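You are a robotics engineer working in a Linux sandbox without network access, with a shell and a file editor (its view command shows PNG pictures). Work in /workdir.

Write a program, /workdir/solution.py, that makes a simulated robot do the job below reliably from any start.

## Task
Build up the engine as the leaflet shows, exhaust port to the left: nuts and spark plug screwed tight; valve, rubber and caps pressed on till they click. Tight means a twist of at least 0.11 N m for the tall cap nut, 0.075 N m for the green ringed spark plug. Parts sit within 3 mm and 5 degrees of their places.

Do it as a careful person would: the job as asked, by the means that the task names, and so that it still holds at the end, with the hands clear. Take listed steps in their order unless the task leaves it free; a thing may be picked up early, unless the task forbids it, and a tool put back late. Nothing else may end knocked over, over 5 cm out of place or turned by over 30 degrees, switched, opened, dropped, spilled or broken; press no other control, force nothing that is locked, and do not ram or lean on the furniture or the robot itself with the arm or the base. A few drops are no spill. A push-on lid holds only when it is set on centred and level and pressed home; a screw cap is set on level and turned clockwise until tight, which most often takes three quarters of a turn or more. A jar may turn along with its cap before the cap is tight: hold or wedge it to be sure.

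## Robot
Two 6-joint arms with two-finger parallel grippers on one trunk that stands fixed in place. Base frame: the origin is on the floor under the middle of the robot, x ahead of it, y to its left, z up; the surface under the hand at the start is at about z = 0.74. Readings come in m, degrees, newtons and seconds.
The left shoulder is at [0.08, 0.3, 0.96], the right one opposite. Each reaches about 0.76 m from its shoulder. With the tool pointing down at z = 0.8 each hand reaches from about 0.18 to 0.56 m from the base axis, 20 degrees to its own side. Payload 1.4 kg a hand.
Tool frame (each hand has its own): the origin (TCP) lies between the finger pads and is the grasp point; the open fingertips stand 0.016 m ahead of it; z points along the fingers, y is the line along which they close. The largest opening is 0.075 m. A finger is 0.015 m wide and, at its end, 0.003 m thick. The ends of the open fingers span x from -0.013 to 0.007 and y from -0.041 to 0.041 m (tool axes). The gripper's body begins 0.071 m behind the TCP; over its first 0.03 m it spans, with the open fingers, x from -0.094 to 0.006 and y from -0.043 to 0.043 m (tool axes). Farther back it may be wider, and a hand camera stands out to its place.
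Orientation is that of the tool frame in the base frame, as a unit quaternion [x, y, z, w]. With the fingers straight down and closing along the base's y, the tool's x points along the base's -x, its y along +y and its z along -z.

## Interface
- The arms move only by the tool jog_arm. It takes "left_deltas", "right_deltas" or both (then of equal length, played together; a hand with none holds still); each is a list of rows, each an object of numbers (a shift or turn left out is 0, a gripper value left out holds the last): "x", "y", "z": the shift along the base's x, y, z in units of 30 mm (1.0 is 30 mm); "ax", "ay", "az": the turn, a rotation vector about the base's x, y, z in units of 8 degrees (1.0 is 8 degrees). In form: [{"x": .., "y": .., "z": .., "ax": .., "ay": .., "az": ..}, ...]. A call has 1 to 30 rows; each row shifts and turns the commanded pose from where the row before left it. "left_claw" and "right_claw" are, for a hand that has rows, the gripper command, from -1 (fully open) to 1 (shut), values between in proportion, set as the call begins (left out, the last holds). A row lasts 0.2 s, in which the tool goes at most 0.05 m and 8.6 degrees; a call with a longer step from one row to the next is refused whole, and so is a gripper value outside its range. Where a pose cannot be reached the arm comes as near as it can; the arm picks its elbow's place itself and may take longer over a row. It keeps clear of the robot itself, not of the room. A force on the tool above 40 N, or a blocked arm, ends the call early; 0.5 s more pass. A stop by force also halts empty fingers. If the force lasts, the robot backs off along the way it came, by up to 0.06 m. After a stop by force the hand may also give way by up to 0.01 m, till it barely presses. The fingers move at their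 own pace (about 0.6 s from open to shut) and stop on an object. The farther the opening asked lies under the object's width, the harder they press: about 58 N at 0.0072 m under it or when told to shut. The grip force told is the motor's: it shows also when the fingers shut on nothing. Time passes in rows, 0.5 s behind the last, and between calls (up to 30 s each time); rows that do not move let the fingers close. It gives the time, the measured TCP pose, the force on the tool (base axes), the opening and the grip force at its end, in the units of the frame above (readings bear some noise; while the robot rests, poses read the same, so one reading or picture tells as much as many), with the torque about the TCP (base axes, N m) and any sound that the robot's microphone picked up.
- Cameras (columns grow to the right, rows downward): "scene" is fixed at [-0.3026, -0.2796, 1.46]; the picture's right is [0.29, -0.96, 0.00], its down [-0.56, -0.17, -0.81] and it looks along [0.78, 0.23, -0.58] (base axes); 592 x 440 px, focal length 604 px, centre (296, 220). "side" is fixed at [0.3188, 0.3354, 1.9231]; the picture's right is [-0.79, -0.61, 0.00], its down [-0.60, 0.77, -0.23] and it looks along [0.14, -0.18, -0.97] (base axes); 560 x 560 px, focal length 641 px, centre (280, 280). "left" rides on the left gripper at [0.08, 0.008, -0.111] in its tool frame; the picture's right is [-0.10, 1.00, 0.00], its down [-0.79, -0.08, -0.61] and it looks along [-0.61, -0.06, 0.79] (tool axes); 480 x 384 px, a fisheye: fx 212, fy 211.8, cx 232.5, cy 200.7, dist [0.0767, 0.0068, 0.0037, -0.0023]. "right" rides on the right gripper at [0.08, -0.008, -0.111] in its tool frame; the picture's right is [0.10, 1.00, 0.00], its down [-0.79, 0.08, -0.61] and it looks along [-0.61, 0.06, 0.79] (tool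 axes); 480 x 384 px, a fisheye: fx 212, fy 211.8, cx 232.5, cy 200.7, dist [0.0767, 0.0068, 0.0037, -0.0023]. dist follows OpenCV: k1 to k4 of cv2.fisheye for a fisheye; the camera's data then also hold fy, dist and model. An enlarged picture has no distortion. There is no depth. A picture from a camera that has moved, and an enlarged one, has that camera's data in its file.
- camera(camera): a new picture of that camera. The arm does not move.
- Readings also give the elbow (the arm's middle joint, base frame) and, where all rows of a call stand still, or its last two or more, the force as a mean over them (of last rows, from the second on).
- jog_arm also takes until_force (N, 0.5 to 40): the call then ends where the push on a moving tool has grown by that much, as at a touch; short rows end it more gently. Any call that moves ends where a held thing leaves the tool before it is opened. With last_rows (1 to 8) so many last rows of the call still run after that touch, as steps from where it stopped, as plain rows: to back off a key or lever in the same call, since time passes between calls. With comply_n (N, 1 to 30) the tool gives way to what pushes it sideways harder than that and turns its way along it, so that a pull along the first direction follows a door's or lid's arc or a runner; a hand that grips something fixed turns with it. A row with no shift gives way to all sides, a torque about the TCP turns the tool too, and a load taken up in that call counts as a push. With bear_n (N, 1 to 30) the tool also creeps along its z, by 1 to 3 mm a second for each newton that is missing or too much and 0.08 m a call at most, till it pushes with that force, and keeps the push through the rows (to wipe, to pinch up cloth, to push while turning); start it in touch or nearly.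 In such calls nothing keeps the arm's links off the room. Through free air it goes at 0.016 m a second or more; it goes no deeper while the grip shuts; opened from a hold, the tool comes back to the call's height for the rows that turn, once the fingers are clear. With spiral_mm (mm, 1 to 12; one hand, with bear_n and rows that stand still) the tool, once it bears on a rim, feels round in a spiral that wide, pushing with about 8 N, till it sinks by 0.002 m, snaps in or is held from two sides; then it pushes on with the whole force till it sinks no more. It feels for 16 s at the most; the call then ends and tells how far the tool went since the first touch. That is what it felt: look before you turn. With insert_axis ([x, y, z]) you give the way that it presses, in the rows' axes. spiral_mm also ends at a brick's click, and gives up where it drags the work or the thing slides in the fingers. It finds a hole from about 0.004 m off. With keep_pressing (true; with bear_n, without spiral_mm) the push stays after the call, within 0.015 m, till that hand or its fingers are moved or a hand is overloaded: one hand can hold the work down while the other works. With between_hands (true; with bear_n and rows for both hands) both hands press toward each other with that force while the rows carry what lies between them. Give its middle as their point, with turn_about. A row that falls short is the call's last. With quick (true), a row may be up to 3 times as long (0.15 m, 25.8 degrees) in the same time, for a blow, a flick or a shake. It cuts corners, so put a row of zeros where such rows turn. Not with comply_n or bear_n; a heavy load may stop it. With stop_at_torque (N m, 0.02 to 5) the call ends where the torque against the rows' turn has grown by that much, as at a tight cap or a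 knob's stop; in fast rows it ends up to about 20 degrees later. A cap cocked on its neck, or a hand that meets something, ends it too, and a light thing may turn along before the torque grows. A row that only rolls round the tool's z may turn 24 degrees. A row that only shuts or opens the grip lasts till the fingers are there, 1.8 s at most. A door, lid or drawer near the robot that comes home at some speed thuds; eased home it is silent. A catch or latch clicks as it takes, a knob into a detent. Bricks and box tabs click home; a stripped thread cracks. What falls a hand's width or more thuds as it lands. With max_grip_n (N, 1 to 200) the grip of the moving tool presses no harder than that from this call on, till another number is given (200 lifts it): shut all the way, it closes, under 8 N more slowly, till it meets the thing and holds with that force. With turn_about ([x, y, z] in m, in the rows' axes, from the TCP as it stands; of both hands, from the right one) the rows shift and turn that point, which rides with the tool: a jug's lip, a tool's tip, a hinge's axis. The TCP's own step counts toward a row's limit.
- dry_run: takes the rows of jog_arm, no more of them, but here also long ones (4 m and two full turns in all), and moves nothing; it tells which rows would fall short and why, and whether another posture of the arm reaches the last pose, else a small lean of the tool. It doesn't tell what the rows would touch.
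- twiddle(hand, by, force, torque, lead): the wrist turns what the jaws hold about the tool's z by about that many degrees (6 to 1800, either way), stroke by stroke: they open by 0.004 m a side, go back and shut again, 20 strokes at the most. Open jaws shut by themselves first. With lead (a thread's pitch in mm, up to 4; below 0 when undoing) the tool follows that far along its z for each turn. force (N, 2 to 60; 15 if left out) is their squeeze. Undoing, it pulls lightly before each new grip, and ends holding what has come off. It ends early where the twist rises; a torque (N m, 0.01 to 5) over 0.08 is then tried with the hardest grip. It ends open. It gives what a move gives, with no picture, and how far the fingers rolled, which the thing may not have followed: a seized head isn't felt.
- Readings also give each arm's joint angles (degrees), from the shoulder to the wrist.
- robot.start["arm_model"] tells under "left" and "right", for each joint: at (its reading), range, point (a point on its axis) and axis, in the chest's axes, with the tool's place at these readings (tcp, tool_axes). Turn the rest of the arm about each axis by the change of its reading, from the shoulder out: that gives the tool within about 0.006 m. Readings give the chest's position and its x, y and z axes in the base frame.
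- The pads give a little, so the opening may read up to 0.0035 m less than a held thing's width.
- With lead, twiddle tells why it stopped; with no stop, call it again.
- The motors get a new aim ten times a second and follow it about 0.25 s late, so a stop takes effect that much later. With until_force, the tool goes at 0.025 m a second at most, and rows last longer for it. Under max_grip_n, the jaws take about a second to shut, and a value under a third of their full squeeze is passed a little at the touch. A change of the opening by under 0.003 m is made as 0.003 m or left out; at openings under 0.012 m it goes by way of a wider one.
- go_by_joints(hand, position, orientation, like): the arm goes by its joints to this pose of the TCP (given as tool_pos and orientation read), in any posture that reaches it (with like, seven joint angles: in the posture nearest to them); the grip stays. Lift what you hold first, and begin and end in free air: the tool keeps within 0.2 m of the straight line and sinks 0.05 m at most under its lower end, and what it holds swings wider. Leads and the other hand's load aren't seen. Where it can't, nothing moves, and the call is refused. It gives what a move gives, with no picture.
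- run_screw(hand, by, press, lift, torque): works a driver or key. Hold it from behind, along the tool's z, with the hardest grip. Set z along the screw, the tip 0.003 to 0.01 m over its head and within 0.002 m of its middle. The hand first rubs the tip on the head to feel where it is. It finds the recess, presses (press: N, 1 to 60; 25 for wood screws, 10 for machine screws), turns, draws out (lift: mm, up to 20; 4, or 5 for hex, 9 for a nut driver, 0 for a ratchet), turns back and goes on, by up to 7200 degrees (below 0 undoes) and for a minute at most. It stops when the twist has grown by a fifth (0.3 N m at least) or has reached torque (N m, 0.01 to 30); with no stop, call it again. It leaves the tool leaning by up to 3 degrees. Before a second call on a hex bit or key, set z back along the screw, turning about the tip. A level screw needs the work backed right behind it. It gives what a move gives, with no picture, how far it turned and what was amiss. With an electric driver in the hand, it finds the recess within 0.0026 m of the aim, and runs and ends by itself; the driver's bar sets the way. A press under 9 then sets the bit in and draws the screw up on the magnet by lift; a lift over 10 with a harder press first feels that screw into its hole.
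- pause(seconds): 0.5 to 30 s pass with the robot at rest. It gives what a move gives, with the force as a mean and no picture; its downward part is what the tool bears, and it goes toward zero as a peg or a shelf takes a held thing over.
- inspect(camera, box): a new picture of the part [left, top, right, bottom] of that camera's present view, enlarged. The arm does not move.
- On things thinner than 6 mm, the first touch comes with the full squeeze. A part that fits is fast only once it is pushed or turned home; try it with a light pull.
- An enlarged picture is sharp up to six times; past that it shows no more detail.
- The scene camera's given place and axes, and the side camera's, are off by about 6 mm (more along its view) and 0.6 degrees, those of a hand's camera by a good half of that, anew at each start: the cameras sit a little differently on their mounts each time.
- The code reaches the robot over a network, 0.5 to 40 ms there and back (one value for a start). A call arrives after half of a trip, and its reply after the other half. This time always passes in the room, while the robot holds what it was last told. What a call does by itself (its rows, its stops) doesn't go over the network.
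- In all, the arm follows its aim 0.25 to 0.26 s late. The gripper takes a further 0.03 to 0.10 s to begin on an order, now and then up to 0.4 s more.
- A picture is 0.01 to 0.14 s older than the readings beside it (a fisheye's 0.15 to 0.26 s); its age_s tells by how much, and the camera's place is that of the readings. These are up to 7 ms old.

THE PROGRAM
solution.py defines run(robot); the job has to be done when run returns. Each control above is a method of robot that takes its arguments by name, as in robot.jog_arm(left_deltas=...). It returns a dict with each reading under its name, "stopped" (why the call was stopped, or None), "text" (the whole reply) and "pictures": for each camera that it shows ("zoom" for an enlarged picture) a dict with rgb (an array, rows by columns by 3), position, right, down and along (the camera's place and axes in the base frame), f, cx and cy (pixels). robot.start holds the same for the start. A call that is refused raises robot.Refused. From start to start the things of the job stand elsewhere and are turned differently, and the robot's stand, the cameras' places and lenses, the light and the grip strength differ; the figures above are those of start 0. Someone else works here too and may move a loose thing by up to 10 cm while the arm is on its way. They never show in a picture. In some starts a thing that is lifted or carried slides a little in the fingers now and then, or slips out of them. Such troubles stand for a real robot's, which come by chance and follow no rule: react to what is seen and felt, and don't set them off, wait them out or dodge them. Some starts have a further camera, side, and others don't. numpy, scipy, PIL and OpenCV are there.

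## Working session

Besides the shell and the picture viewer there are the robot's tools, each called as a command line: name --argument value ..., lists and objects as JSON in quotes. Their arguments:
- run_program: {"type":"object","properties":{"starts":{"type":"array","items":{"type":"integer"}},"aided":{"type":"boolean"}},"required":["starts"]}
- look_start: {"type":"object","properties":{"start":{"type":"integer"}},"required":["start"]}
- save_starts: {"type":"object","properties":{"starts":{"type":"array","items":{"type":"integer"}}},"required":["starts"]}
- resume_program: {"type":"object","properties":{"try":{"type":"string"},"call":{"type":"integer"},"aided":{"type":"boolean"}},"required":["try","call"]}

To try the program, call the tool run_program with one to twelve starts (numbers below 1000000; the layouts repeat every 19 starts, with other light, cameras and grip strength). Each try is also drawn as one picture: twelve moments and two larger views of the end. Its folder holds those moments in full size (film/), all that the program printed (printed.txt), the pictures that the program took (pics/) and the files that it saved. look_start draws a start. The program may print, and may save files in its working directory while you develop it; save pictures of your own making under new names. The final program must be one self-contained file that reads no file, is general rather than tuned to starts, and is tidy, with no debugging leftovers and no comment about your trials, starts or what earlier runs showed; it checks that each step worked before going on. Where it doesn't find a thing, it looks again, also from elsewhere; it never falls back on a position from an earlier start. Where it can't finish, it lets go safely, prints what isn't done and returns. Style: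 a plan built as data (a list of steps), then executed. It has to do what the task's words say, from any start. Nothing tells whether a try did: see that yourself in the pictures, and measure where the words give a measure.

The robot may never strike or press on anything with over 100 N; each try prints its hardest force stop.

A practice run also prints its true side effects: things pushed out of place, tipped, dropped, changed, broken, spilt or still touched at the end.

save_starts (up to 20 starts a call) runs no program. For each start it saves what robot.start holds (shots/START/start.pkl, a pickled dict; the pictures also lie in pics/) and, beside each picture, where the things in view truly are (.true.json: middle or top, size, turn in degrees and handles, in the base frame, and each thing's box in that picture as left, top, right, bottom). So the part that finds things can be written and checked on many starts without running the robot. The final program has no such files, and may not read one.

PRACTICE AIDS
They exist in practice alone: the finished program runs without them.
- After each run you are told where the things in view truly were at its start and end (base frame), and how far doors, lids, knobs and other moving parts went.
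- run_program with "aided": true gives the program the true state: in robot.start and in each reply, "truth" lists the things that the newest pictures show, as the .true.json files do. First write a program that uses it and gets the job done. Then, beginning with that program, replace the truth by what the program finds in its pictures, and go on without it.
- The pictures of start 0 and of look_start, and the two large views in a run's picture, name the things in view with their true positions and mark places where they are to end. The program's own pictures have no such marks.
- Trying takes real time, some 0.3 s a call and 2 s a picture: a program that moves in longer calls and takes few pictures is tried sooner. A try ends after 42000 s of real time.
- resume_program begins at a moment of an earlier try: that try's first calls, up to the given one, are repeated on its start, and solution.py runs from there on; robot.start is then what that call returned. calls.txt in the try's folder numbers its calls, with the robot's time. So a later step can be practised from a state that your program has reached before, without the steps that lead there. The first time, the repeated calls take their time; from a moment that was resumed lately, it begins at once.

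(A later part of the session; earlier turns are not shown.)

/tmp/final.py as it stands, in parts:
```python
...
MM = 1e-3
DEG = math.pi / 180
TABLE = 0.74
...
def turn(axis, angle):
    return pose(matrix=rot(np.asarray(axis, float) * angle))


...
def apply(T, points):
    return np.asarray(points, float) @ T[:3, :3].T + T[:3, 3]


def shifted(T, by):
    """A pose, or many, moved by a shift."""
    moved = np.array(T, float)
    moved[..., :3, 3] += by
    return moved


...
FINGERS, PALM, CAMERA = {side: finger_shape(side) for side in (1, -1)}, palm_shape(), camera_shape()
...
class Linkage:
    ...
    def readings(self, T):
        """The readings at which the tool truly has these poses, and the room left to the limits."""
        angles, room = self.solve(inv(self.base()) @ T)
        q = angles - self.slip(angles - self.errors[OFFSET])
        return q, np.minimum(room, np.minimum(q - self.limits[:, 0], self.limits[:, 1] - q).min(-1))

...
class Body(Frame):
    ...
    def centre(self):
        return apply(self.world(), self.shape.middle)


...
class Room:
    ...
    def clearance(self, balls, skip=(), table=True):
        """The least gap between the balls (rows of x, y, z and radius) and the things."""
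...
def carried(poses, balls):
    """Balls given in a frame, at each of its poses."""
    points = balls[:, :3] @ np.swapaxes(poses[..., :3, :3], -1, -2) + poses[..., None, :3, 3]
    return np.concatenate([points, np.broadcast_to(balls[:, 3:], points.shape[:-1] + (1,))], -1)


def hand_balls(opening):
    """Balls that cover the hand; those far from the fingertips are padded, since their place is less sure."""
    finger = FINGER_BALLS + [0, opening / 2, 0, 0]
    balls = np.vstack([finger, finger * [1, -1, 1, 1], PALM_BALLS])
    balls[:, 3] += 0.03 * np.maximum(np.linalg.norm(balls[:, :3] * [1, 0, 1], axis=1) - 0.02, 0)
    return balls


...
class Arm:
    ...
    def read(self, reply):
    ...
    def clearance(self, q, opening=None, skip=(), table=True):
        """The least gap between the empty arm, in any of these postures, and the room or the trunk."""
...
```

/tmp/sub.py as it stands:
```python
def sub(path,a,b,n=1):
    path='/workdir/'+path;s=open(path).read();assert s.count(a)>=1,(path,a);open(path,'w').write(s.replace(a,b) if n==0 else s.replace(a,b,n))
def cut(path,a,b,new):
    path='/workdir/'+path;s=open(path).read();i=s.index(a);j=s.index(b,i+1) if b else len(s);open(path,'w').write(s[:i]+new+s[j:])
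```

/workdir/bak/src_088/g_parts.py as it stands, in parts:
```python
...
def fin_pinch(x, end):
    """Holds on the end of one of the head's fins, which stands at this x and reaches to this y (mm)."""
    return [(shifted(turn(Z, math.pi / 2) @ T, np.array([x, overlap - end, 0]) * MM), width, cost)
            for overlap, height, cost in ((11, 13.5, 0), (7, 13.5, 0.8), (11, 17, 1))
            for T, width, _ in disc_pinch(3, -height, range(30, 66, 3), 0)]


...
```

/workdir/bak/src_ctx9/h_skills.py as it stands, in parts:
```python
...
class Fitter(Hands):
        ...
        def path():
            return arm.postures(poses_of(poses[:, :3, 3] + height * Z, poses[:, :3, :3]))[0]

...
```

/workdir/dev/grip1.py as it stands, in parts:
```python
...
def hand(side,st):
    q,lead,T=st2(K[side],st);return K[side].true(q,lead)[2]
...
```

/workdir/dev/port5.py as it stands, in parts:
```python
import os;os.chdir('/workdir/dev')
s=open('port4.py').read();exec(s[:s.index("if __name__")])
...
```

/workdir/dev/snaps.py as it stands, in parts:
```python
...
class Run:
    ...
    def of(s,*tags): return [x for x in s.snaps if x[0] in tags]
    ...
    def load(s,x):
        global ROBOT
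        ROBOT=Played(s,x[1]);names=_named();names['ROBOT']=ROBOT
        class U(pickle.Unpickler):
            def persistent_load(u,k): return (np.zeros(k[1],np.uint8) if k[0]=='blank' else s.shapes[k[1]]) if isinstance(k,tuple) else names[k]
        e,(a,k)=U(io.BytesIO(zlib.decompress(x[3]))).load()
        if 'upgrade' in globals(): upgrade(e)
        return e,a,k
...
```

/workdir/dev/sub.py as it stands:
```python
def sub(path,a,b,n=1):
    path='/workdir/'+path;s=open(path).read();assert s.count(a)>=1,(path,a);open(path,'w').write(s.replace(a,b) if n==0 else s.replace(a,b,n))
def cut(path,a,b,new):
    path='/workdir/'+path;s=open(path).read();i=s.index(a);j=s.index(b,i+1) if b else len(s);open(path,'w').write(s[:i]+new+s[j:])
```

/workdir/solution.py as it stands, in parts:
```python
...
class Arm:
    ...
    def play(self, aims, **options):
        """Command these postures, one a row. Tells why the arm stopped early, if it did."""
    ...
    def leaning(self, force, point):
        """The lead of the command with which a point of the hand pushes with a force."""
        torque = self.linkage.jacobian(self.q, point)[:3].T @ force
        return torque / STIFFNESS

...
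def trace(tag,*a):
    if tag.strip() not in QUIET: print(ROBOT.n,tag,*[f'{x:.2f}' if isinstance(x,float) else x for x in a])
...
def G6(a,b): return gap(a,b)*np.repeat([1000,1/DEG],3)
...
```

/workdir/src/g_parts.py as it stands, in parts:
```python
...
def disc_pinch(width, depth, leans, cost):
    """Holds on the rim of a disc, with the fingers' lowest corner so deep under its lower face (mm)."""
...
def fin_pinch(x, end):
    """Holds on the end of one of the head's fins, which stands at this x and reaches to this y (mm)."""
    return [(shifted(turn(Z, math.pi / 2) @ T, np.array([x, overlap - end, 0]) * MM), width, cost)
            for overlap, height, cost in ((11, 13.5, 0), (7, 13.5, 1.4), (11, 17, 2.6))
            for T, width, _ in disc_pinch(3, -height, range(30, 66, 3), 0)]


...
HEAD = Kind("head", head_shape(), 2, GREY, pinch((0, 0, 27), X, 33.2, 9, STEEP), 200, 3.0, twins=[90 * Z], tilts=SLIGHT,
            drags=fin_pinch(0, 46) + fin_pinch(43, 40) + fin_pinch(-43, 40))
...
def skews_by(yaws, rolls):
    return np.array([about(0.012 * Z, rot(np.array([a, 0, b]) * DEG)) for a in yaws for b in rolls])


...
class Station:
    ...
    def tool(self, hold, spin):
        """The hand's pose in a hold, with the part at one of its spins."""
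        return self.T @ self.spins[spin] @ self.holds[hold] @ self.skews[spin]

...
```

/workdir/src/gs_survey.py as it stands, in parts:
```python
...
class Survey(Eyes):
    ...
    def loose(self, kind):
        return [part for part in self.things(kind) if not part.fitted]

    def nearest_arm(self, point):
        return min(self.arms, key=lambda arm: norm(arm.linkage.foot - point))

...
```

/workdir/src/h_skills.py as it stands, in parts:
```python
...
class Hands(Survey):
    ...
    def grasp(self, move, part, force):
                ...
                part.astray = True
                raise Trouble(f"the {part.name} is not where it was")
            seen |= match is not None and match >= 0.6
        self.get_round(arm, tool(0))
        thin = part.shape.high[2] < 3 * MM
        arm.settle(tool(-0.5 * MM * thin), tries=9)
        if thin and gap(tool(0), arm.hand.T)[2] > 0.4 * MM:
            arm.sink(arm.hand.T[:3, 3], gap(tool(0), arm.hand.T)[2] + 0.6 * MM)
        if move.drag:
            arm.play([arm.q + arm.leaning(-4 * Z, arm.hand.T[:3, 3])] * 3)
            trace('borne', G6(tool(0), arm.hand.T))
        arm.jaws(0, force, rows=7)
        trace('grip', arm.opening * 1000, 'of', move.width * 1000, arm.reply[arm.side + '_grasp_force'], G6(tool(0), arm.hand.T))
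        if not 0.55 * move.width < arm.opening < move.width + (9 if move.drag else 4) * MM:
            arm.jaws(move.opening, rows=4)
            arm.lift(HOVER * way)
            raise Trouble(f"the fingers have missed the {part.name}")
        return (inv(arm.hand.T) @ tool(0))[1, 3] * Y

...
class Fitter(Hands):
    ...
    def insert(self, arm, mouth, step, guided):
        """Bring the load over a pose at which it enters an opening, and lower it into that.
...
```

run_program --starts '[144,125,106,87,30,138,119,100,62,76]'

```text
start 144: the program ran to its end; ended at 303 s after 212 calls; force stops 0; side effects: none; picture: runs/089_start144/film.png
truly, at the start (base frame, m): base gasket middle [0.545, 0.182, 0.755], turned -135.0 degrees; copper head gasket middle [0.631, 0.266, 0.755], turned -135.0 degrees; finned barrel middle [0.638, 0.054, 0.777], turned 82.0 degrees; cylinder head middle [0.807, 0.23, 0.756], turned -84.0 degrees; hollow dowel middle [0.443, 0.21, 0.748], turned -46.0 degrees; hollow dowel middle [0.26, -0.03, 0.756], turned -85.0 degrees; thick washer middle [0.412, 0.118, 0.756], turned -135.0 degrees; thick washer middle [0.377, 0.083, 0.756], turned -135.0 degrees; thick washer middle [0.342, 0.047, 0.756], turned -135.0 degrees; thick washer middle [0.306, 0.012, 0.756], turned -135.0 degrees; tall cap nut middle [0.461, 0.061, 0.754], turned 119.0 degrees; tall cap nut middle [0.354, 0.139, 0.747], turned -13.0 degrees; tall cap nut middle [0.374, -0.022, 0.754], turned -112.0 degrees; tall cap nut middle [0.23, -0.099, 0.747], turned 80.0 degrees; green ringed spark plug middle [0.29, -0.294, 0.791], turned -121.0 degrees; plug cap middle [0.276, -0.196, 0.75], turned -126.0 degrees
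truly, at the end (base frame, m): base gasket middle [0.545, 0.182, 0.755], turned -135.0 degrees; copper head gasket middle [0.631, 0.266, 0.755], turned -135.0 degrees; finned barrel middle [0.638, 0.054, 0.777], turned 82.0 degrees; cylinder head middle [0.815, 0.237, 0.756], turned -72.0 degrees; hollow dowel middle [0.443, 0.21, 0.748], turned -46.0 degrees; hollow dowel middle [0.26, -0.03, 0.756], turned -85.0 degrees; thick washer middle [0.412, 0.118, 0.756], turned -135.0 degrees; thick washer middle [0.377, 0.083, 0.756], turned -135.0 degrees; thick washer middle [0.342, 0.047, 0.756], turned -135.0 degrees; thick washer middle [0.306, 0.012, 0.756], turned -135.0 degrees; tall cap nut middle [0.461, 0.061, 0.754], turned 119.0 degrees; tall cap nut middle [0.354, 0.139, 0.747], turned -13.0 degrees; tall cap nut middle [0.374, -0.022, 0.754], turned -112.0 degrees; tall cap nut middle [0.23, -0.099, 0.747], turned 80.0 degrees; green ringed spark plug middle [0.29, -0.294, 0.791], turned -121.0 degrees; plug cap middle [0.276, -0.196, 0.75], turned -126.0 degrees
CK call 212 t 303 cpu 72 trouble
END False

start 125: the program ran to its end; ended at 268 s after 187 calls; force stops 0; side effects: none; picture: runs/089_start125/film.png
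truly, at the start (base frame, m): base gasket middle [0.545, 0.182, 0.755], turned -135.0 degrees; copper head gasket middle [0.631, 0.266, 0.755], turned -135.0 degrees; finned barrel middle [0.638, 0.054, 0.777], turned 82.0 degrees; cylinder head middle [0.807, 0.23, 0.756], turned -84.0 degrees; hollow dowel middle [0.443, 0.21, 0.748], turned -46.0 degrees; hollow dowel middle [0.26, -0.03, 0.756], turned -85.0 degrees; thick washer middle [0.412, 0.118, 0.756], turned -135.0 degrees; thick washer middle [0.377, 0.083, 0.756], turned -135.0 degrees; thick washer middle [0.342, 0.047, 0.756], turned -135.0 degrees; thick washer middle [0.306, 0.012, 0.756], turned -135.0 degrees; tall cap nut middle [0.461, 0.061, 0.754], turned 119.0 degrees; tall cap nut middle [0.354, 0.139, 0.747], turned -13.0 degrees; tall cap nut middle [0.374, -0.022, 0.754], turned -112.0 degrees; tall cap nut middle [0.23, -0.099, 0.747], turned 80.0 degrees; green ringed spark plug middle [0.29, -0.294, 0.791], turned -121.0 degrees; plug cap middle [0.276, -0.196, 0.75], turned -126.0 degrees
truly, at the end (base frame, m): base gasket middle [0.545, 0.182, 0.755], turned -135.0 degrees; copper head gasket middle [0.631, 0.266, 0.755], turned -135.0 degrees; finned barrel middle [0.638, 0.054, 0.777], turned 82.0 degrees; cylinder head middle [0.807, 0.231, 0.756], turned -86.0 degrees; hollow dowel middle [0.443, 0.21, 0.748], turned -46.0 degrees; hollow dowel middle [0.26, -0.03, 0.756], turned -85.0 degrees; thick washer middle [0.412, 0.118, 0.756], turned -135.0 degrees; thick washer middle [0.377, 0.083, 0.756], turned -135.0 degrees; thick washer middle [0.342, 0.047, 0.756], turned -135.0 degrees; thick washer middle [0.306, 0.012, 0.756], turned -135.0 degrees; tall cap nut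 middle [0.461, 0.061, 0.754], turned 119.0 degrees; tall cap nut middle [0.354, 0.139, 0.747], turned -13.0 degrees; tall cap nut middle [0.374, -0.022, 0.754], turned -112.0 degrees; tall cap nut middle [0.23, -0.099, 0.747], turned 80.0 degrees; green ringed spark plug middle [0.29, -0.294, 0.791], turned -121.0 degrees; plug cap middle [0.276, -0.196, 0.75], turned -126.0 degrees
CK call 187 t 268 cpu 65 trouble
END False

start 106: the program ran to its end; ended at 293 s after 198 calls; force stops 0; side effects: none; picture: runs/089_start106/film.png
truly, at the start (base frame, m): base gasket middle [0.545, 0.182, 0.755], turned -135.0 degrees; copper head gasket middle [0.631, 0.266, 0.755], turned -135.0 degrees; finned barrel middle [0.638, 0.054, 0.777], turned 82.0 degrees; cylinder head middle [0.807, 0.23, 0.756], turned -84.0 degrees; hollow dowel middle [0.443, 0.21, 0.748], turned -46.0 degrees; hollow dowel middle [0.26, -0.03, 0.756], turned -85.0 degrees; thick washer middle [0.412, 0.118, 0.756], turned -135.0 degrees; thick washer middle [0.377, 0.083, 0.756], turned -135.0 degrees; thick washer middle [0.342, 0.047, 0.756], turned -135.0 degrees; thick washer middle [0.306, 0.012, 0.756], turned -135.0 degrees; tall cap nut middle [0.461, 0.061, 0.754], turned 119.0 degrees; tall cap nut middle [0.354, 0.139, 0.747], turned -13.0 degrees; tall cap nut middle [0.374, -0.022, 0.754], turned -112.0 degrees; tall cap nut middle [0.23, -0.099, 0.747], turned 80.0 degrees; green ringed spark plug middle [0.29, -0.294, 0.791], turned -121.0 degrees; plug cap middle [0.276, -0.196, 0.75], turned -126.0 degrees
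truly, at the end (base frame, m): base gasket middle [0.545, 0.182, 0.755], turned -135.0 degrees; copper head gasket middle [0.631, 0.266, 0.755], turned -135.0 degrees; finned barrel middle [0.638, 0.054, 0.777], turned 82.0 degrees; cylinder head middle [0.805, 0.23, 0.756], turned -87.0 degrees; hollow dowel middle [0.443, 0.21, 0.748], turned -46.0 degrees; hollow dowel middle [0.26, -0.03, 0.756], turned -85.0 degrees; thick washer middle [0.412, 0.118, 0.756], turned -135.0 degrees; thick washer middle [0.377, 0.083, 0.756], turned -135.0 degrees; thick washer middle [0.342, 0.047, 0.756], turned -135.0 degrees; thick washer middle [0.306, 0.012, 0.756], turned -135.0 degrees; tall cap nut middle [0.461, 0.061, 0.754], turned 119.0 degrees; tall cap nut middle [0.354, 0.139, 0.747], turned -13.0 degrees; tall cap nut middle [0.374, -0.022, 0.754], turned -112.0 degrees; tall cap nut middle [0.23, -0.099, 0.747], turned 80.0 degrees; green ringed spark plug middle [0.29, -0.294, 0.791], turned -121.0 degrees; plug cap middle [0.276, -0.196, 0.75], turned -126.0 degrees
CK call 198 t 293 cpu 78 trouble
END False

start 87: the program ran to its end; ended at 285 s after 195 calls; force stops 0; side effects: none; picture: runs/089_start87/film.png
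truly, at the start (base frame, m): base gasket middle [0.545, 0.182, 0.755], turned -135.0 degrees; copper head gasket middle [0.631, 0.266, 0.755], turned -135.0 degrees; finned barrel middle [0.638, 0.054, 0.777], turned 82.0 degrees; cylinder head middle [0.807, 0.23, 0.756], turned -84.0 degrees; hollow dowel middle [0.443, 0.21, 0.748], turned -46.0 degrees; hollow dowel middle [0.26, -0.03, 0.756], turned -85.0 degrees; thick washer middle [0.412, 0.118, 0.756], turned -135.0 degrees; thick washer middle [0.377, 0.083, 0.756], turned -135.0 degrees; thick washer middle [0.342, 0.047, 0.756], turned -135.0 degrees; thick washer middle [0.306, 0.012, 0.756], turned -135.0 degrees; tall cap nut middle [0.461, 0.061, 0.754], turned 119.0 degrees; tall cap nut middle [0.354, 0.139, 0.747], turned -13.0 degrees; tall cap nut middle [0.374, -0.022, 0.754], turned -112.0 degrees; tall cap nut middle [0.23, -0.099, 0.747], turned 80.0 degrees; green ringed spark plug middle [0.29, -0.294, 0.791], turned -121.0 degrees; plug cap middle [0.276, -0.196, 0.75], turned -126.0 degrees
truly, at the end (base frame, m): base gasket middle [0.545, 0.182, 0.755], turned -135.0 degrees; copper head gasket middle [0.631, 0.266, 0.755], turned -135.0 degrees; finned barrel middle [0.638, 0.054, 0.777], turned 82.0 degrees; cylinder head middle [0.805, 0.228, 0.756], turned -90.0 degrees; hollow dowel middle [0.443, 0.21, 0.748], turned -46.0 degrees; hollow dowel middle [0.26, -0.03, 0.756], turned -85.0 degrees; thick washer middle [0.412, 0.118, 0.756], turned -135.0 degrees; thick washer middle [0.377, 0.083, 0.756], turned -135.0 degrees; thick washer middle [0.342, 0.047, 0.756], turned -135.0 degrees; thick washer middle [0.306, 0.012, 0.756], turned -135.0 degrees; tall cap nut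 middle [0.461, 0.061, 0.754], turned 119.0 degrees; tall cap nut middle [0.354, 0.139, 0.747], turned -13.0 degrees; tall cap nut middle [0.374, -0.022, 0.754], turned -112.0 degrees; tall cap nut middle [0.23, -0.099, 0.747], turned 80.0 degrees; green ringed spark plug middle [0.29, -0.294, 0.791], turned -121.0 degrees; plug cap middle [0.276, -0.196, 0.75], turned -126.0 degrees
CK call 195 t 284 cpu 70 trouble
END False

start 30: the program ran to its end; ended at 293 s after 198 calls; force stops 0; side effects: none; picture: runs/089_start30/film.png
truly, at the start (base frame, m): base gasket middle [0.545, 0.182, 0.755], turned -135.0 degrees; copper head gasket middle [0.631, 0.266, 0.755], turned -135.0 degrees; finned barrel middle [0.638, 0.054, 0.777], turned 82.0 degrees; cylinder head middle [0.807, 0.23, 0.756], turned -84.0 degrees; hollow dowel middle [0.443, 0.21, 0.748], turned -46.0 degrees; hollow dowel middle [0.26, -0.03, 0.756], turned -85.0 degrees; thick washer middle [0.412, 0.118, 0.756], turned -135.0 degrees; thick washer middle [0.377, 0.083, 0.756], turned -135.0 degrees; thick washer middle [0.342, 0.047, 0.756], turned -135.0 degrees; thick washer middle [0.306, 0.012, 0.756], turned -135.0 degrees; tall cap nut middle [0.461, 0.061, 0.754], turned 119.0 degrees; tall cap nut middle [0.354, 0.139, 0.747], turned -13.0 degrees; tall cap nut middle [0.374, -0.022, 0.754], turned -112.0 degrees; tall cap nut middle [0.23, -0.099, 0.747], turned 80.0 degrees; green ringed spark plug middle [0.29, -0.294, 0.791], turned -121.0 degrees; plug cap middle [0.276, -0.196, 0.75], turned -126.0 degrees
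truly, at the end (base frame, m): base gasket middle [0.545, 0.182, 0.755], turned -135.0 degrees; copper head gasket middle [0.631, 0.266, 0.755], turned -135.0 degrees; finned barrel middle [0.638, 0.054, 0.777], turned 82.0 degrees; cylinder head middle [0.815, 0.237, 0.756], turned -73.0 degrees; hollow dowel middle [0.443, 0.21, 0.748], turned -46.0 degrees; hollow dowel middle [0.26, -0.03, 0.756], turned -85.0 degrees; thick washer middle [0.412, 0.118, 0.756], turned -135.0 degrees; thick washer middle [0.377, 0.083, 0.756], turned -135.0 degrees; thick washer middle [0.342, 0.047, 0.756], turned -135.0 degrees; thick washer middle [0.306, 0.012, 0.756], turned -135.0 degrees; tall cap nut middle [0.461, 0.061, 0.754], turned 119.0 degrees; tall cap nut middle [0.354, 0.139, 0.747], turned -13.0 degrees; tall cap nut middle [0.374, -0.022, 0.754], turned -112.0 degrees; tall cap nut middle [0.23, -0.099, 0.747], turned 80.0 degrees; green ringed spark plug middle [0.29, -0.294, 0.791], turned -121.0 degrees; plug cap middle [0.276, -0.196, 0.75], turned -126.0 degrees
CK call 198 t 293 cpu 68 trouble
END False

start 138: the program ran to its end; ended at 177 s after 118 calls; force stops 0; side effects: none; picture: runs/089_start138/film.png
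truly, at the start (base frame, m): base gasket middle [0.587, 0.174, 0.755], turned -144.0 degrees; copper head gasket middle [0.684, 0.245, 0.755], turned -144.0 degrees; finned barrel middle [0.633, -0.012, 0.777], turned -121.0 degrees; cylinder head middle [0.759, 0.124, 0.756], turned 81.0 degrees; hollow dowel middle [0.257, -0.061, 0.748], turned -103.0 degrees; hollow dowel middle [0.55, -0.25, 0.748], turned 63.0 degrees; thick washer middle [0.448, 0.083, 0.756], turned -135.0 degrees; thick washer middle [0.412, 0.047, 0.756], turned -135.0 degrees; thick washer middle [0.377, 0.012, 0.756], turned -135.0 degrees; thick washer middle [0.342, -0.023, 0.756], turned -135.0 degrees; tall cap nut middle [0.513, 0.073, 0.754], turned 154.0 degrees; tall cap nut middle [0.483, -0.014, 0.747], turned -33.0 degrees; tall cap nut middle [0.329, 0.041, 0.747], turned -77.0 degrees; tall cap nut middle [0.384, -0.076, 0.754], turned -83.0 degrees; green ringed spark plug middle [0.502, -0.309, 0.75], turned -168.0 degrees; plug cap middle [0.213, -0.22, 0.75], turned -144.0 degrees
truly, at the end (base frame, m): base gasket middle [0.587, 0.174, 0.755], turned -144.0 degrees; copper head gasket middle [0.684, 0.245, 0.755], turned -144.0 degrees; finned barrel middle [0.633, -0.012, 0.777], turned -121.0 degrees; cylinder head middle [0.699, 0.107, 0.756], turned 49.0 degrees; hollow dowel middle [0.257, -0.061, 0.748], turned -103.0 degrees; hollow dowel middle [0.55, -0.25, 0.748], turned 63.0 degrees; thick washer middle [0.448, 0.083, 0.756], turned -135.0 degrees; thick washer middle [0.412, 0.047, 0.756], turned -135.0 degrees; thick washer middle [0.377, 0.012, 0.756], turned -135.0 degrees; thick washer middle [0.342, -0.023, 0.756], turned -135.0 degrees;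 tall cap nut middle [0.513, 0.073, 0.754], turned 154.0 degrees; tall cap nut middle [0.483, -0.014, 0.747], turned -33.0 degrees; tall cap nut middle [0.329, 0.041, 0.747], turned -77.0 degrees; tall cap nut middle [0.384, -0.076, 0.754], turned -83.0 degrees; green ringed spark plug middle [0.502, -0.309, 0.75], turned -168.0 degrees; plug cap middle [0.213, -0.22, 0.75], turned -144.0 degrees
NEAR [0.69 0.11 0.74]
END True

start 119: the program ran to its end; ended at 185 s after 132 calls; force stops 0; side effects: none; picture: runs/089_start119/film.png
truly, at the start (base frame, m): base gasket middle [0.587, 0.174, 0.755], turned -144.0 degrees; copper head gasket middle [0.684, 0.245, 0.755], turned -144.0 degrees; finned barrel middle [0.633, -0.012, 0.777], turned -121.0 degrees; cylinder head middle [0.759, 0.124, 0.756], turned 81.0 degrees; hollow dowel middle [0.257, -0.061, 0.748], turned -103.0 degrees; hollow dowel middle [0.55, -0.25, 0.748], turned 63.0 degrees; thick washer middle [0.448, 0.083, 0.756], turned -135.0 degrees; thick washer middle [0.412, 0.047, 0.756], turned -135.0 degrees; thick washer middle [0.377, 0.012, 0.756], turned -135.0 degrees; thick washer middle [0.342, -0.023, 0.756], turned -135.0 degrees; tall cap nut middle [0.513, 0.073, 0.754], turned 154.0 degrees; tall cap nut middle [0.483, -0.014, 0.747], turned -33.0 degrees; tall cap nut middle [0.329, 0.041, 0.747], turned -77.0 degrees; tall cap nut middle [0.384, -0.076, 0.754], turned -83.0 degrees; green ringed spark plug middle [0.502, -0.309, 0.75], turned -168.0 degrees; plug cap middle [0.213, -0.22, 0.75], turned -144.0 degrees
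truly, at the end (base frame, m): base gasket middle [0.522, 0.278, 0.755], turned 162.0 degrees; copper head gasket middle [0.663, 0.278, 0.755], turned -175.0 degrees; finned barrel middle [0.633, -0.012, 0.777], turned -121.0 degrees; cylinder head middle [0.583, 0.186, 0.756], turned 77.0 degrees; hollow dowel middle [0.257, -0.061, 0.748], turned -103.0 degrees; hollow dowel middle [0.55, -0.25, 0.748], turned 63.0 degrees; thick washer middle [0.448, 0.083, 0.756], turned -135.0 degrees; thick washer middle [0.412, 0.047, 0.756], turned -135.0 degrees; thick washer middle [0.377, 0.012, 0.756], turned -135.0 degrees; thick washer middle [0.342, -0.023, 0.756], turned -135.0 degrees; tall cap nut middle [0.513, 0.073, 0.754], turned 154.0 degrees; tall cap nut middle [0.483, -0.014, 0.747], turned -33.0 degrees; tall cap nut middle [0.329, 0.041, 0.747], turned -77.0 degrees; tall cap nut middle [0.384, -0.076, 0.754], turned -83.0 degrees; green ringed spark plug middle [0.502, -0.309, 0.75], turned -168.0 degrees; plug cap middle [0.213, -0.22, 0.75], turned -144.0 degrees
NEAR [0.58 0.2  0.76]
END True

start 100: the program ran to its end; ended at 253 s after 165 calls; force stops 0; side effects: none; picture: runs/089_start100/film.png
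truly, at the start (base frame, m): base gasket middle [0.587, 0.174, 0.755], turned -144.0 degrees; copper head gasket middle [0.684, 0.245, 0.755], turned -144.0 degrees; finned barrel middle [0.633, -0.012, 0.777], turned -121.0 degrees; cylinder head middle [0.759, 0.124, 0.756], turned 81.0 degrees; hollow dowel middle [0.257, -0.061, 0.748], turned -103.0 degrees; hollow dowel middle [0.55, -0.25, 0.748], turned 63.0 degrees; thick washer middle [0.448, 0.083, 0.756], turned -135.0 degrees; thick washer middle [0.412, 0.047, 0.756], turned -135.0 degrees; thick washer middle [0.377, 0.012, 0.756], turned -135.0 degrees; thick washer middle [0.342, -0.023, 0.756], turned -135.0 degrees; tall cap nut middle [0.513, 0.073, 0.754], turned 154.0 degrees; tall cap nut middle [0.483, -0.014, 0.747], turned -33.0 degrees; tall cap nut middle [0.329, 0.041, 0.747], turned -77.0 degrees; tall cap nut middle [0.384, -0.076, 0.754], turned -83.0 degrees; green ringed spark plug middle [0.502, -0.309, 0.75], turned -168.0 degrees; plug cap middle [0.213, -0.22, 0.75], turned -144.0 degrees
truly, at the end (base frame, m): base gasket middle [0.586, 0.175, 0.755], turned -146.0 degrees; copper head gasket middle [0.684, 0.245, 0.755], turned -144.0 degrees; finned barrel middle [0.633, -0.012, 0.777], turned -121.0 degrees; cylinder head middle [0.805, 0.117, 0.756], turned 86.0 degrees; hollow dowel middle [0.257, -0.061, 0.748], turned -103.0 degrees; hollow dowel middle [0.55, -0.25, 0.748], turned 63.0 degrees; thick washer middle [0.448, 0.083, 0.756], turned -135.0 degrees; thick washer middle [0.412, 0.047, 0.756], turned -135.0 degrees; thick washer middle [0.377, 0.012, 0.756], turned -135.0 degrees; thick washer middle [0.342, -0.023, 0.756], turned -135.0 degrees;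 tall cap nut middle [0.513, 0.073, 0.754], turned 154.0 degrees; tall cap nut middle [0.483, -0.014, 0.747], turned -33.0 degrees; tall cap nut middle [0.329, 0.041, 0.747], turned -77.0 degrees; tall cap nut middle [0.384, -0.076, 0.754], turned -83.0 degrees; green ringed spark plug middle [0.502, -0.309, 0.75], turned -168.0 degrees; plug cap middle [0.213, -0.22, 0.75], turned -144.0 degrees
CK call 165 t 252 cpu 65 trouble
END False

start 62: the program ran to its end; ended at 188 s after 131 calls; force stops 0; side effects: none; picture: runs/089_start62/film.png
truly, at the start (base frame, m): base gasket middle [0.587, 0.174, 0.755], turned -144.0 degrees; copper head gasket middle [0.684, 0.245, 0.755], turned -144.0 degrees; finned barrel middle [0.633, -0.012, 0.777], turned -121.0 degrees; cylinder head middle [0.759, 0.124, 0.756], turned 81.0 degrees; hollow dowel middle [0.257, -0.061, 0.748], turned -103.0 degrees; hollow dowel middle [0.55, -0.25, 0.748], turned 63.0 degrees; thick washer middle [0.448, 0.083, 0.756], turned -135.0 degrees; thick washer middle [0.412, 0.047, 0.756], turned -135.0 degrees; thick washer middle [0.377, 0.012, 0.756], turned -135.0 degrees; thick washer middle [0.342, -0.023, 0.756], turned -135.0 degrees; tall cap nut middle [0.513, 0.073, 0.754], turned 154.0 degrees; tall cap nut middle [0.483, -0.014, 0.747], turned -33.0 degrees; tall cap nut middle [0.329, 0.041, 0.747], turned -77.0 degrees; tall cap nut middle [0.384, -0.076, 0.754], turned -83.0 degrees; green ringed spark plug middle [0.502, -0.309, 0.75], turned -168.0 degrees; plug cap middle [0.213, -0.22, 0.75], turned -144.0 degrees
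truly, at the end (base frame, m): base gasket middle [0.587, 0.174, 0.755], turned -144.0 degrees; copper head gasket middle [0.684, 0.245, 0.755], turned -144.0 degrees; finned barrel middle [0.633, -0.012, 0.777], turned -121.0 degrees; cylinder head middle [0.711, 0.116, 0.756], turned 72.0 degrees; hollow dowel middle [0.257, -0.061, 0.748], turned -103.0 degrees; hollow dowel middle [0.55, -0.25, 0.748], turned 63.0 degrees; thick washer middle [0.448, 0.083, 0.756], turned -135.0 degrees; thick washer middle [0.412, 0.047, 0.756], turned -135.0 degrees; thick washer middle [0.377, 0.012, 0.756], turned -135.0 degrees; thick washer middle [0.342, -0.023, 0.756], turned -135.0 degrees; tall cap nut middle [0.513, 0.073, 0.754], turned 154.0 degrees; tall cap nut middle [0.483, -0.014, 0.747], turned -33.0 degrees; tall cap nut middle [0.329, 0.041, 0.747], turned -77.0 degrees; tall cap nut middle [0.384, -0.076, 0.754], turned -83.0 degrees; green ringed spark plug middle [0.502, -0.309, 0.75], turned -168.0 degrees; plug cap middle [0.213, -0.22, 0.75], turned -144.0 degrees
NEAR [0.71 0.12 0.74]
END True

start 76: the program ran to its end; ended at 259 s after 178 calls; force stops 0; side effects: none; picture: runs/089_start76/film.png
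truly, at the start (base frame, m): base gasket middle [0.546, 0.226, 0.755], turned -135.0 degrees; copper head gasket middle [0.631, 0.312, 0.755], turned -135.0 degrees; finned barrel middle [0.677, 0.128, 0.777], turned -108.0 degrees; cylinder head middle [0.797, 0.244, 0.756], turned -70.0 degrees; hollow dowel middle [0.549, 0.329, 0.748], turned 131.0 degrees; thick washer middle [0.412, 0.118, 0.756], turned -135.0 degrees; thick washer middle [0.377, 0.083, 0.756], turned -135.0 degrees; thick washer middle [0.342, 0.047, 0.756], turned -135.0 degrees; thick washer middle [0.306, 0.012, 0.756], turned -135.0 degrees; tall cap nut middle [0.446, 0.052, 0.754], turned 167.0 degrees; tall cap nut middle [0.337, 0.097, 0.747], turned -22.0 degrees; tall cap nut middle [0.412, 0.011, 0.754], turned 81.0 degrees; tall cap nut middle [0.253, -0.034, 0.752], turned -47.0 degrees; green ringed spark plug middle [0.323, -0.139, 0.757], turned -135.0 degrees; plug cap middle [0.477, -0.206, 0.75], turned 31.0 degrees; reed valve middle [0.439, -0.369, 0.762], turned -157.0 degrees
truly, at the end (base frame, m): base gasket middle [0.546, 0.226, 0.755], turned -135.0 degrees; copper head gasket middle [0.631, 0.312, 0.755], turned -135.0 degrees; finned barrel middle [0.677, 0.128, 0.777], turned -108.0 degrees; cylinder head middle [0.756, 0.258, 0.756], turned -45.0 degrees; hollow dowel middle [0.549, 0.329, 0.748], turned 131.0 degrees; hollow dowel middle [0.577, -0.137, 0.748], turned -74.0 degrees; thick washer middle [0.412, 0.118, 0.756], turned -135.0 degrees; thick washer middle [0.377, 0.083, 0.756], turned -135.0 degrees; thick washer middle [0.342, 0.047, 0.756], turned -135.0 degrees; thick washer middle [0.306, 0.012, 0.756], turned -135.0 degrees; tall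 cap nut middle [0.446, 0.052, 0.754], turned 167.0 degrees; tall cap nut middle [0.337, 0.097, 0.747], turned -22.0 degrees; tall cap nut middle [0.412, 0.011, 0.754], turned 81.0 degrees; tall cap nut middle [0.253, -0.034, 0.752], turned -47.0 degrees; green ringed spark plug middle [0.323, -0.139, 0.757], turned -135.0 degrees; plug cap middle [0.477, -0.206, 0.75], turned 31.0 degrees
NEAR [0.75 0.25 0.74]
END True
```

```bash
cd /workdir/runs; for s in 144 125 106 87 30 138 119 100 62 76; do echo "== $s"; grep "drag\|grip\|borne\|head:\|landed\|look at\|rake" 089_start$s/log.txt | cut -c1-150; done
```

```text
== 144
113 look at head (array([ 0.84,  0.35,  0.57,  0.02, -0.27, -0.  ]), 1.01)
113 drag plan [('left', 'hold 96 lean 55', 'skew 36', 25, False)]
126 borne [-4.79  3.39 -6.18 -1.36  1.81  0.27]
127 grip 17.90 of 3.00 15.90 [-4.69  2.3  -6.23 -1.36  1.59  0.18]
head: the fingers have missed the head
136 look at head (array([ 1.9 ,  0.78, -0.25, -0.03, -0.53,  0.56]), 1.08)
136 drag plan [('left', 'hold 96 lean 55', 'skew 36', 25, False)]
153 borne [-2.8   0.51 -6.5  -0.88  0.71  0.01]
154 grip 16.30 of 3.00 15.80 [-2.32  1.53 -5.98 -0.96  0.59 -0.09]
head: the fingers have missed the head
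163 look at head (array([ 5.93,  4.16, -0.28, -0.02, -0.44,  7.07]), 1.05)
163 drag plan [('left', 'hold 96 lean 57', 'skew 35', 25, False)]
183 borne [-2.49  2.4  -5.68  0.25  0.77 -1.19]
184 grip 16.70 of 3.00 16.00 [-3.04  2.71 -6.59  0.52  0.92 -1.48]
head: the fingers have missed the head
193 look at head (array([ 1.42,  1.8 , -0.32,  0.11, -0.23,  1.28]), 1.03)
193 drag plan [('left', 'hold 96 lean 57', 'skew 35', 25, False)]
209 borne [-4.75  0.32 -5.12 -1.09  1.67  0.14]
210 grip 16.00 of 3.00 15.90 [-4.12  0.6  -4.59 -0.66  1.41 -0.09]
head: the fingers have missed the head
== 125
102 look at head (array([-2.35, -0.3 , -0.38, -0.01,  0.07,  0.04]), 1.07)
102 drag plan [('left', 'hold 97 lean 57', 'skew 38', 25, False)]
115 borne [-6.06  0.75 -7.23 -0.71  2.07  0.35]
116 grip 17.80 of 3.00 16.30 [-5.41 -0.29 -6.7  -1.01  1.8   0.17]
head: the fingers have missed the head
125 look at head (array([-1.44,  1.11,  4.68, -0.09, -0.31, -0.38]), 1.07)
125 drag plan [('left', 'hold 97 lean 57', 'skew 38', 25, False)]
138 borne [-5.07  0.74 -7.05 -1.29  1.56  0.4 ]
139 grip 18.20 of 3.00 16.10 [-5.06 -0.06 -6.92 -1.45  1.52  0.18]
head: the fingers have missed the head
148 look at head (array([-1.07,  1.08,  4.67,  0.06, -0.29, -0.51]), 1.05)
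148 drag plan [('left', 'hold 97 lean 57', 'skew 38', 25, False)]
160 borne [-5.74  1.56 -7.54 -0.25  2.2  -0.02]
161 grip 17.50 of 3.00 16.40 [-4.83  0.56 -6.64 -0.53  1.9  -0.19]
head: the fingers have missed the head
170 look at head (array([-1.83,  1.28,  4.27,  0.05, -0.12, -0.63]), 1.03)
170 drag plan [('left', 'hold 97 lean 57', 'skew 38', 25, False)]
184 borne [-5.4   0.37 -7.69 -1.12  1.76  0.21]
185 grip 18.20 of 3.00 16.10 [-5.06 -0.53 -7.3  -1.31  1.65 -0.02]
head: the fingers have missed the head
== 106
109 look at head (array([ 0.88,  1.48,  0.35, -0.11,  0.02,  0.07]), 1.04)
109 drag plan [('left', 'hold 97 lean 57', 'skew 38', 25, False)]
121 borne [-5.35  0.72 -7.21 -0.44  2.07 -0.67]
122 grip 18.00 of 3.00 16.50 [-5.12 -0.19 -6.91 -0.7   1.94 -0.84]
head: the fingers have missed the head
131 look at head (array([-0.19, -0.23,  1.37, -0.04, -0.36, -0.41]), 1.07)
131 drag plan [('left', 'hold 97 lean 57', 'skew 38', 25, False)]
143 borne [-6.2   1.11 -7.33 -0.65  2.51 -0.55]
144 grip 17.50 of 3.00 15.80 [-5.1   0.36 -6.23 -0.82  2.12 -0.72]
head: the fingers have missed the head
153 look at head (array([-0.51,  0.47,  1.28,  0.  , -0.32, -0.32]), 1.05)
153 drag plan [('left', 'hold 97 lean 57', 'skew 38', 25, False)]
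165 borne [-6.54  2.51 -7.71 -0.87  3.03 -0.83]
166 grip 16.70 of 3.00 17.20 [-4.87  1.51 -5.63 -1.05  2.45 -0.89]
head: the fingers have missed the head
175 look at head (array([-0.58, -0.61,  0.92, -0.17, -0.29, -1.37]), 1.05)
175 drag plan [('left', 'hold 97 lean 57', 'skew 38', 25, False)]
195 borne [-4.76  2.94 -7.51  0.32  1.79 -0.31]
196 grip 18.00 of 3.00 16.00 [-4.1   2.53 -6.97  0.09  1.54 -0.38]
head: the fingers have missed the head
== 87
105 look at head (array([-0.96,  1.46,  0.21, -0.16, -0.01,  0.06]), 1.03)
105 drag plan [('left', 'hold 97 lean 57', 'skew 38', 25, False)]
117 borne [-6.25  1.45 -7.12  0.24  2.44 -1.31]
118 grip 17.50 of 3.00 16.60 [-4.7   0.71 -6.04  0.05  1.93 -1.48]
head: the fingers have missed the head
127 look at head (array([-0.3 ,  0.07,  1.1 ,  0.05, -0.39, -1.22]), 1.03)
127 drag plan [('left', 'hold 97 lean 57', 'skew 38', 25, False)]
145 borne [-6.09  0.01 -6.82 -0.36  1.6  -0.43]
146 grip 17.50 of 3.00 15.50 [-4.99 -0.5  -6.1  -0.55  1.27 -0.46]
head: the fingers have missed the head
155 look at head (array([-0.36, -1.  ,  1.54, -0.13, -0.31, -0.86]), 1.03)
155 drag plan [('left', 'hold 97 lean 57', 'skew 38', 25, False)]
168 borne [-5.37  0.82 -7.36  0.12  1.88 -1.11]
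169 grip 18.10 of 3.00 16.20 [-5.06  0.4  -6.96  0.04  1.71 -1.2 ]
head: the fingers have missed the head
178 look at head (array([-0.03, -0.4 ,  1.02,  0.15, -0.45, -1.39]), 1.02)
178 drag plan [('left', 'hold 97 lean 57', 'skew 38', 25, False)]
192 borne [-6.32  0.58 -7.31 -0.41  2.31 -0.54]
193 grip 16.10 of 3.00 16.10 [-4.39  0.46 -4.91 -0.5   1.79 -0.42]
head: the fingers have missed the head
== 30
106 look at head (array([-0.4 ,  0.07,  0.15,  0.13, -0.13,  0.02]), 1.05)
106 drag plan [('left', 'hold 96 lean 55', 'skew 36', 25, False)]
122 borne [-6.14  0.26 -6.81 -0.48  2.41 -0.8 ]
123 grip 16.70 of 3.00 16.10 [-4.66  1.88 -5.3  -0.6   2.03 -0.6 ]
head: the fingers have missed the head
132 look at head (array([-0.84, -0.23,  0.32,  0.11, -0.25, -1.17]), 1.03)
132 drag plan [('left', 'hold 97 lean 57', 'skew 38', 25, False)]
146 borne [-2.82  0.23 -7.6  -0.16  1.26 -1.08]
147 grip 16.30 of 3.00 15.60 [-2.27 -0.06 -5.73 -0.21  1.14 -1.14]
head: the fingers have missed the head
156 look at head (array([ 6.82,  4.62,  0.24,  0.2 , -0.2 ,  8.93]), 1.04)
156 drag plan [('left', 'hold 96 lean 57', 'skew 35', 25, False)]
168 borne [-4.72  1.66 -6.38  0.24  1.7  -0.63]
169 grip 15.10 of 3.00 16.10 [-3.19  1.35 -5.47  0.45  1.09 -0.94]
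head: the fingers have missed the head
178 look at head (array([ 3.45,  3.81,  0.02,  0.16, -0.28,  3.98]), 1.06)
178 drag plan [('left', 'hold 96 lean 57', 'skew 28', 25, False)]
195 borne [-4.86  0.77 -6.95 -0.45  1.66 -0.41]
196 grip 15.60 of 3.00 16.20 [-3.43  0.3  -5.58 -0.62  1.2  -0.43]
head: the fingers have missed the head
== 138
100 look at head (array([ 0.52,  1.42,  0.59, -0.5 , -0.06,  0.13]), 0.99)
100 drag plan [('left', 'hold 120 lean 56', 'skew 25', 17, False)]
112 borne [-2.35  1.1  -1.62  0.29  0.41  0.4 ]
113 grip 3.80 of 3.00 23.90 [-0.79  0.21 -0.37 -0.76  0.28  1.17]
114 drag [-0.98 -0.17  0.  ] [-49.18  -8.71   0.     0.     0.   -10.  ] 7
115 dragged 3.00 [ 3.3  -2.44  5.61 -1.19 -0.27  0.84]
== 119
105 look at head (array([ 2.4 , -3.59,  0.14, -0.05,  0.08,  0.07]), 1.05)
105 drag plan [('left', 'hold 83 lean 54', 'skew 14', 17, False)]
125 borne [-2.64  1.58 -3.65  0.37  2.13 -0.64]
126 grip 4.20 of 3.00 22.70 [ 5.55  0.54 11.58  0.65 -0.52 -1.16]
127 drag [-0.94  0.34  0.  ] [-178.57   64.9     0.      0.      0.    -10.  ] 33
129 dragged 2.80 [-2.35 -2.   -1.92  0.86  0.01 -1.37]
== 100
97 look at head (array([ 0.93,  0.87,  0.28,  0.05, -0.1 ,  0.03]), 1.03)
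97 drag plan [('left', 'hold 120 lean 56', 'skew 25', 17, False)]
109 borne [-4.25  1.01 -1.67  0.94  1.1   0.81]
110 grip 0.00 of 3.00 0.10 [-10.39   3.7   -7.95   1.42   3.11   1.13]
head: the fingers have missed the head
119 look at head (array([ 11.14, -13.64,   0.25,  -0.21,  -0.4 , -16.35]), 1.01)
119 drag plan [('left', 'hold 84 lean 56', 'skew 25', 17, False)]
133 borne [-3.06  1.41 -2.44  0.35  1.07 -1.28]
134 grip 0.00 of 3.00 1.20 [-10.91   2.86 -15.18   1.07   3.62  -1.73]
head: the fingers have missed the head
143 look at head (array([18.15,  7.5 , -0.39, -0.2 , -0.4 , 20.15]), 1.02)
143 drag plan [('left', 'hold 98 lean 61', 'skew 43', 25, False)]
155 borne [-5.45  3.54 -5.25 -0.52  2.09 -0.65]
156 grip 0.00 of 3.00 24.90 [ -9.63   4.26 -11.02  -0.14   3.64  -0.82]
head: the fingers have missed the head
165 look at head (array([15.55, -1.96, -1.14, -0.01, -0.1 ,  2.5 ]), 1.03)
165 drag plan []
head: no hand can get at the head
== 62
104 look at head (array([ 0.01,  0.75, -0.05, -0.21,  0.03,  0.07]), 1.03)
104 drag plan [('left', 'hold 83 lean 54', 'skew 14', 17, False)]
114 landed [ 4.62  3.72  8.47 -0.3  -1.07  0.17]
125 borne [-2.19  0.43 -2.32 -1.23  1.25 -0.21]
126 grip 4.10 of 3.00 24.50 [-1.7   4.23 -2.9  -0.01  1.33 -0.52]
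127 drag [-0.94 -0.34  0.  ] [-47.   -17.09   0.    -0.     0.   -20.  ] 12
128 dragged 3.60 [ 3.69  1.09  2.14  1.61 -1.62 -0.26]
== 76
110 look at head (array([-3.29,  0.84, -0.18,  0.12,  0.01, -0.07]), 1.03)
110 drag plan [('left', 'hold 95 lean 54', 'skew 21', 25, False)]
124 borne [-6.05  2.51 -4.99 -0.43  1.95 -0.74]
125 grip 14.40 of 3.00 16.10 [-4.14  1.31 -3.36 -0.61  1.3  -0.82]
head: the fingers have missed the head
134 look at head (array([-0.5 ,  0.02,  0.7 ,  0.06, -0.2 , -0.15]), 1.05)
134 drag plan [('left', 'hold 95 lean 54', 'skew 21', 25, False)]
149 borne [-5.55  2.23 -5.46 -0.3   1.95 -0.76]
150 grip 14.40 of 3.00 17.70 [-3.84  1.15 -3.94 -0.48  1.42 -0.83]
head: the fingers have missed the head
159 look at head (array([-2.86,  0.73,  0.66, -0.07, -0.21,  0.94]), 1.07)
159 drag plan [('left', 'hold 95 lean 54', 'skew 21', 25, False)]
172 borne [-6.13  1.04 -4.4  -0.78  1.93  0.22]
173 grip 7.40 of 3.00 24.30 [-2.6   1.56 -0.73 -0.68  0.83  0.43]
174 drag [-0.98 -0.17  0.  ] [-49.07  -8.56   0.     0.    -0.    10.  ] 12
175 dragged 2.70 [ 3.34  4.42  3.76  0.49 -0.61  0.01]
```

```bash
cd /workdir; cp bak/solution_088.py solution.py; cat > /tmp/e2.py <<'E'
import sys;sys.path.insert(0,'/workdir/dev')
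from sub import *
sub('src/h_skills.py','''        if move.drag:
            arm.play([arm.q + arm.leaning(-4 * Z, arm.hand.T[:3, 3])] * 3)
            trace('borne', G6(tool(0), arm.hand.T))
''','')
sub('src/g_parts.py','((11, 13.5, 0), (7, 13.5, 1.4), (11, 17, 2.6))','((11, 13.5, 0), (7, 13.5, 0.8), (11, 17, 1))')
E
python3 /tmp/e2.py; diff -r src bak/src_088; grep -n "def camera_shape" -A14 src/b_shapes.py; grep "examine" runs/089_start119/log.txt | tail -2
```

```text
diff -r src/g_parts.py bak/src_088/g_parts.py
188c188
<         self.kind, self.fitted, self.shunned, self.sure, self.astray = kind, False, 0.0, True, False
---
>         self.kind, self.fitted, self.shunned, self.sure = kind, False, 0.0, True
diff -r src/gs_survey.py bak/src_088/gs_survey.py
162c162
<         if not views and not part.astray:
---
>         if not views:
diff -r src/h_skills.py bak/src_088/h_skills.py
113d112
<                 part.astray = True
224c223
<                 arm.load.astray, arm.load = True, None
---
>                 arm.load = None
241:def camera_shape():
242-    s = Shape(3.0)
243-    s.box((-20, -12, -132), (100, 12, -112), "black")
244-    return s.finish()
245-
246-
247-def finger_balls():
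248-    """Balls (x, y, z, radius) that cover the finger on the +y side; they are finest at the tip."""
249-    balls = []
250-    for z in (16, 13, 10, 6, 2, -3, -9, -16, -24, -33, -42, -50, -60):
251-        far, inner, outer = (np.interp(-z, -FINGER[:, 0], FINGER[:, k]) for k in (1, 2, 3))
252-        far, radius = far - 1.5 * (z > 5), min((outer - inner) / 2, (16 - z) / 8)
253-        for x in np.linspace(FINGER_EDGE - radius, far + radius, 2 + round((FINGER_EDGE - far) / (4 + 2 * radius))):
254-            balls += [(x, y, z, radius) for y in {round(inner + radius, 1), round(outer - radius, 1)}]
255-    return np.array(balls) * MM
114 examine head 0.78 [ 1.01 -0.55  0.77 -0.04 -0.06 -0.12]
127 examine head 0.80 [ 0.64  5.75 15.52 -0.6  -1.93 10.19]
```

```bash
cd /workdir/dev; cat > t111.py <<'E'
exec(open('snaps.py').read())
for run in ('089_start144','089_start125','089_start100'):
    R=Run(run);e,a,kw=R.load(R.of('moves')[0])
    part=e.loose(HEAD)[0];arm=e.nearest_arm(part.centre());print(run,part.T[:3,3].round(3))
    out=[]
    for x,end in ((0,46),(43,40),(-43,40)):
      for overlap,height in itertools.product((8,11),(13.5,15,17)):
        for lean in range(48,66):
            H=disc_pinch(3,-height,[lean],0)[0][0]
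            H=shifted(turn(Z,math.pi/2)@H,np.array([x,overlap-end,0])*MM)
            for spin in HEAD.spins:
                for roll in (0,-7,7,-14,14):
                    T=part.T@spin@H@skews_by([0],[roll])[0]
                    q,room=arm.linkage.readings(T)
                    if room<2*DEG: continue
                    b=carried(T,hand_balls(.017));low=(b[:,2]-b[:,3]).min()-TABLE
                    cam=apply(T,CAMERA.corners)[:,2].min()-TABLE
                    out.append((x,overlap,height,lean,roll,room/DEG,low*1000,cam*1000,arm.clearance(q[None],.017,table=False)*1000,arm.clearance(q[None],.012,table=False)*1000))
    out=np.array(out)
    for roll in (0,7,14):
        o=out[(abs(out[:,4])==roll)&(out[:,5]>4)&(np.maximum(out[:,8],out[:,9])>0)];o=o[np.argsort(-o[:,6])][:4]
        print(o.round(1))
E
python3 t111.py 2>&1 | tail -50
```

```text
089_start144 [0.8  0.22 0.74]
[[ 43.   11.   15.   65.    0.    4.6 -26.8 -16.6   0.2   0.2]
 [ 43.   11.   13.5  65.    0.    4.5 -28.3 -18.1   1.1   1.1]]
[[ 43.    8.   17.   63.   -7.    4.7 -18.6  -9.7   2.2   2.2]
 [ 43.    8.   15.   63.   -7.    4.6 -20.6 -11.7   1.8   2.1]
 [ 43.    8.   17.   64.   -7.    6.6 -21.4 -12.5   3.1   3.1]
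 [ 43.   11.   17.   64.   -7.    4.4 -21.4 -12.5   3.8   3.5]]
[[ 43.    8.   17.   62.  -14.    4.4 -14.1  -6.3   2.7   2.9]
 [ 43.    8.   15.   62.  -14.    4.3 -16.1  -8.3   0.7   1.2]
 [ 43.    8.   17.   63.  -14.    6.3 -16.9  -9.    2.7   2.9]
 [ 43.   11.   17.   63.  -14.    4.1 -16.9  -9.    2.7   2.5]]
089_start125 [0.8  0.22 0.74]
[]
[[ 43.    8.   17.   63.   -7.    7.4 -18.6  -9.7   0.3   0.3]
 [ 43.   11.   17.   63.   -7.    5.2 -18.6  -9.7   2.1   2.1]
 [ 43.    8.   13.5  62.   -7.    5.3 -19.3 -10.5   0.2   0.4]
 [ 43.    8.   15.   63.   -7.    7.2 -20.6 -11.7   0.9   0.9]]
[[ 43.    8.   17.   61.  -14.    5.1 -11.3  -3.5   2.7   2.7]
 [ 43.    8.   15.   61.  -14.    5.  -13.3  -5.5   0.7   1.2]
 [ 43.    8.   17.   62.  -14.    7.  -14.1  -6.3   2.6   2.9]
 [ 43.   11.   17.   62.  -14.    4.9 -14.1  -6.3   2.6   2.5]]
089_start100 [0.76 0.13 0.74]
[]
[]
[[  0.    8.   17.   51.  -14.    4.5  15.   24.2   0.6   0.6]
 [ 43.    8.   17.   55.  -14.    6.    5.3  13.1   2.3   2.3]
 [ 43.    8.   15.   55.  -14.    6.    3.3  11.1   0.9   1.2]
 [ 43.    8.   17.   56.  -14.    8.4   2.5  10.3   0.7   0.7]]
```

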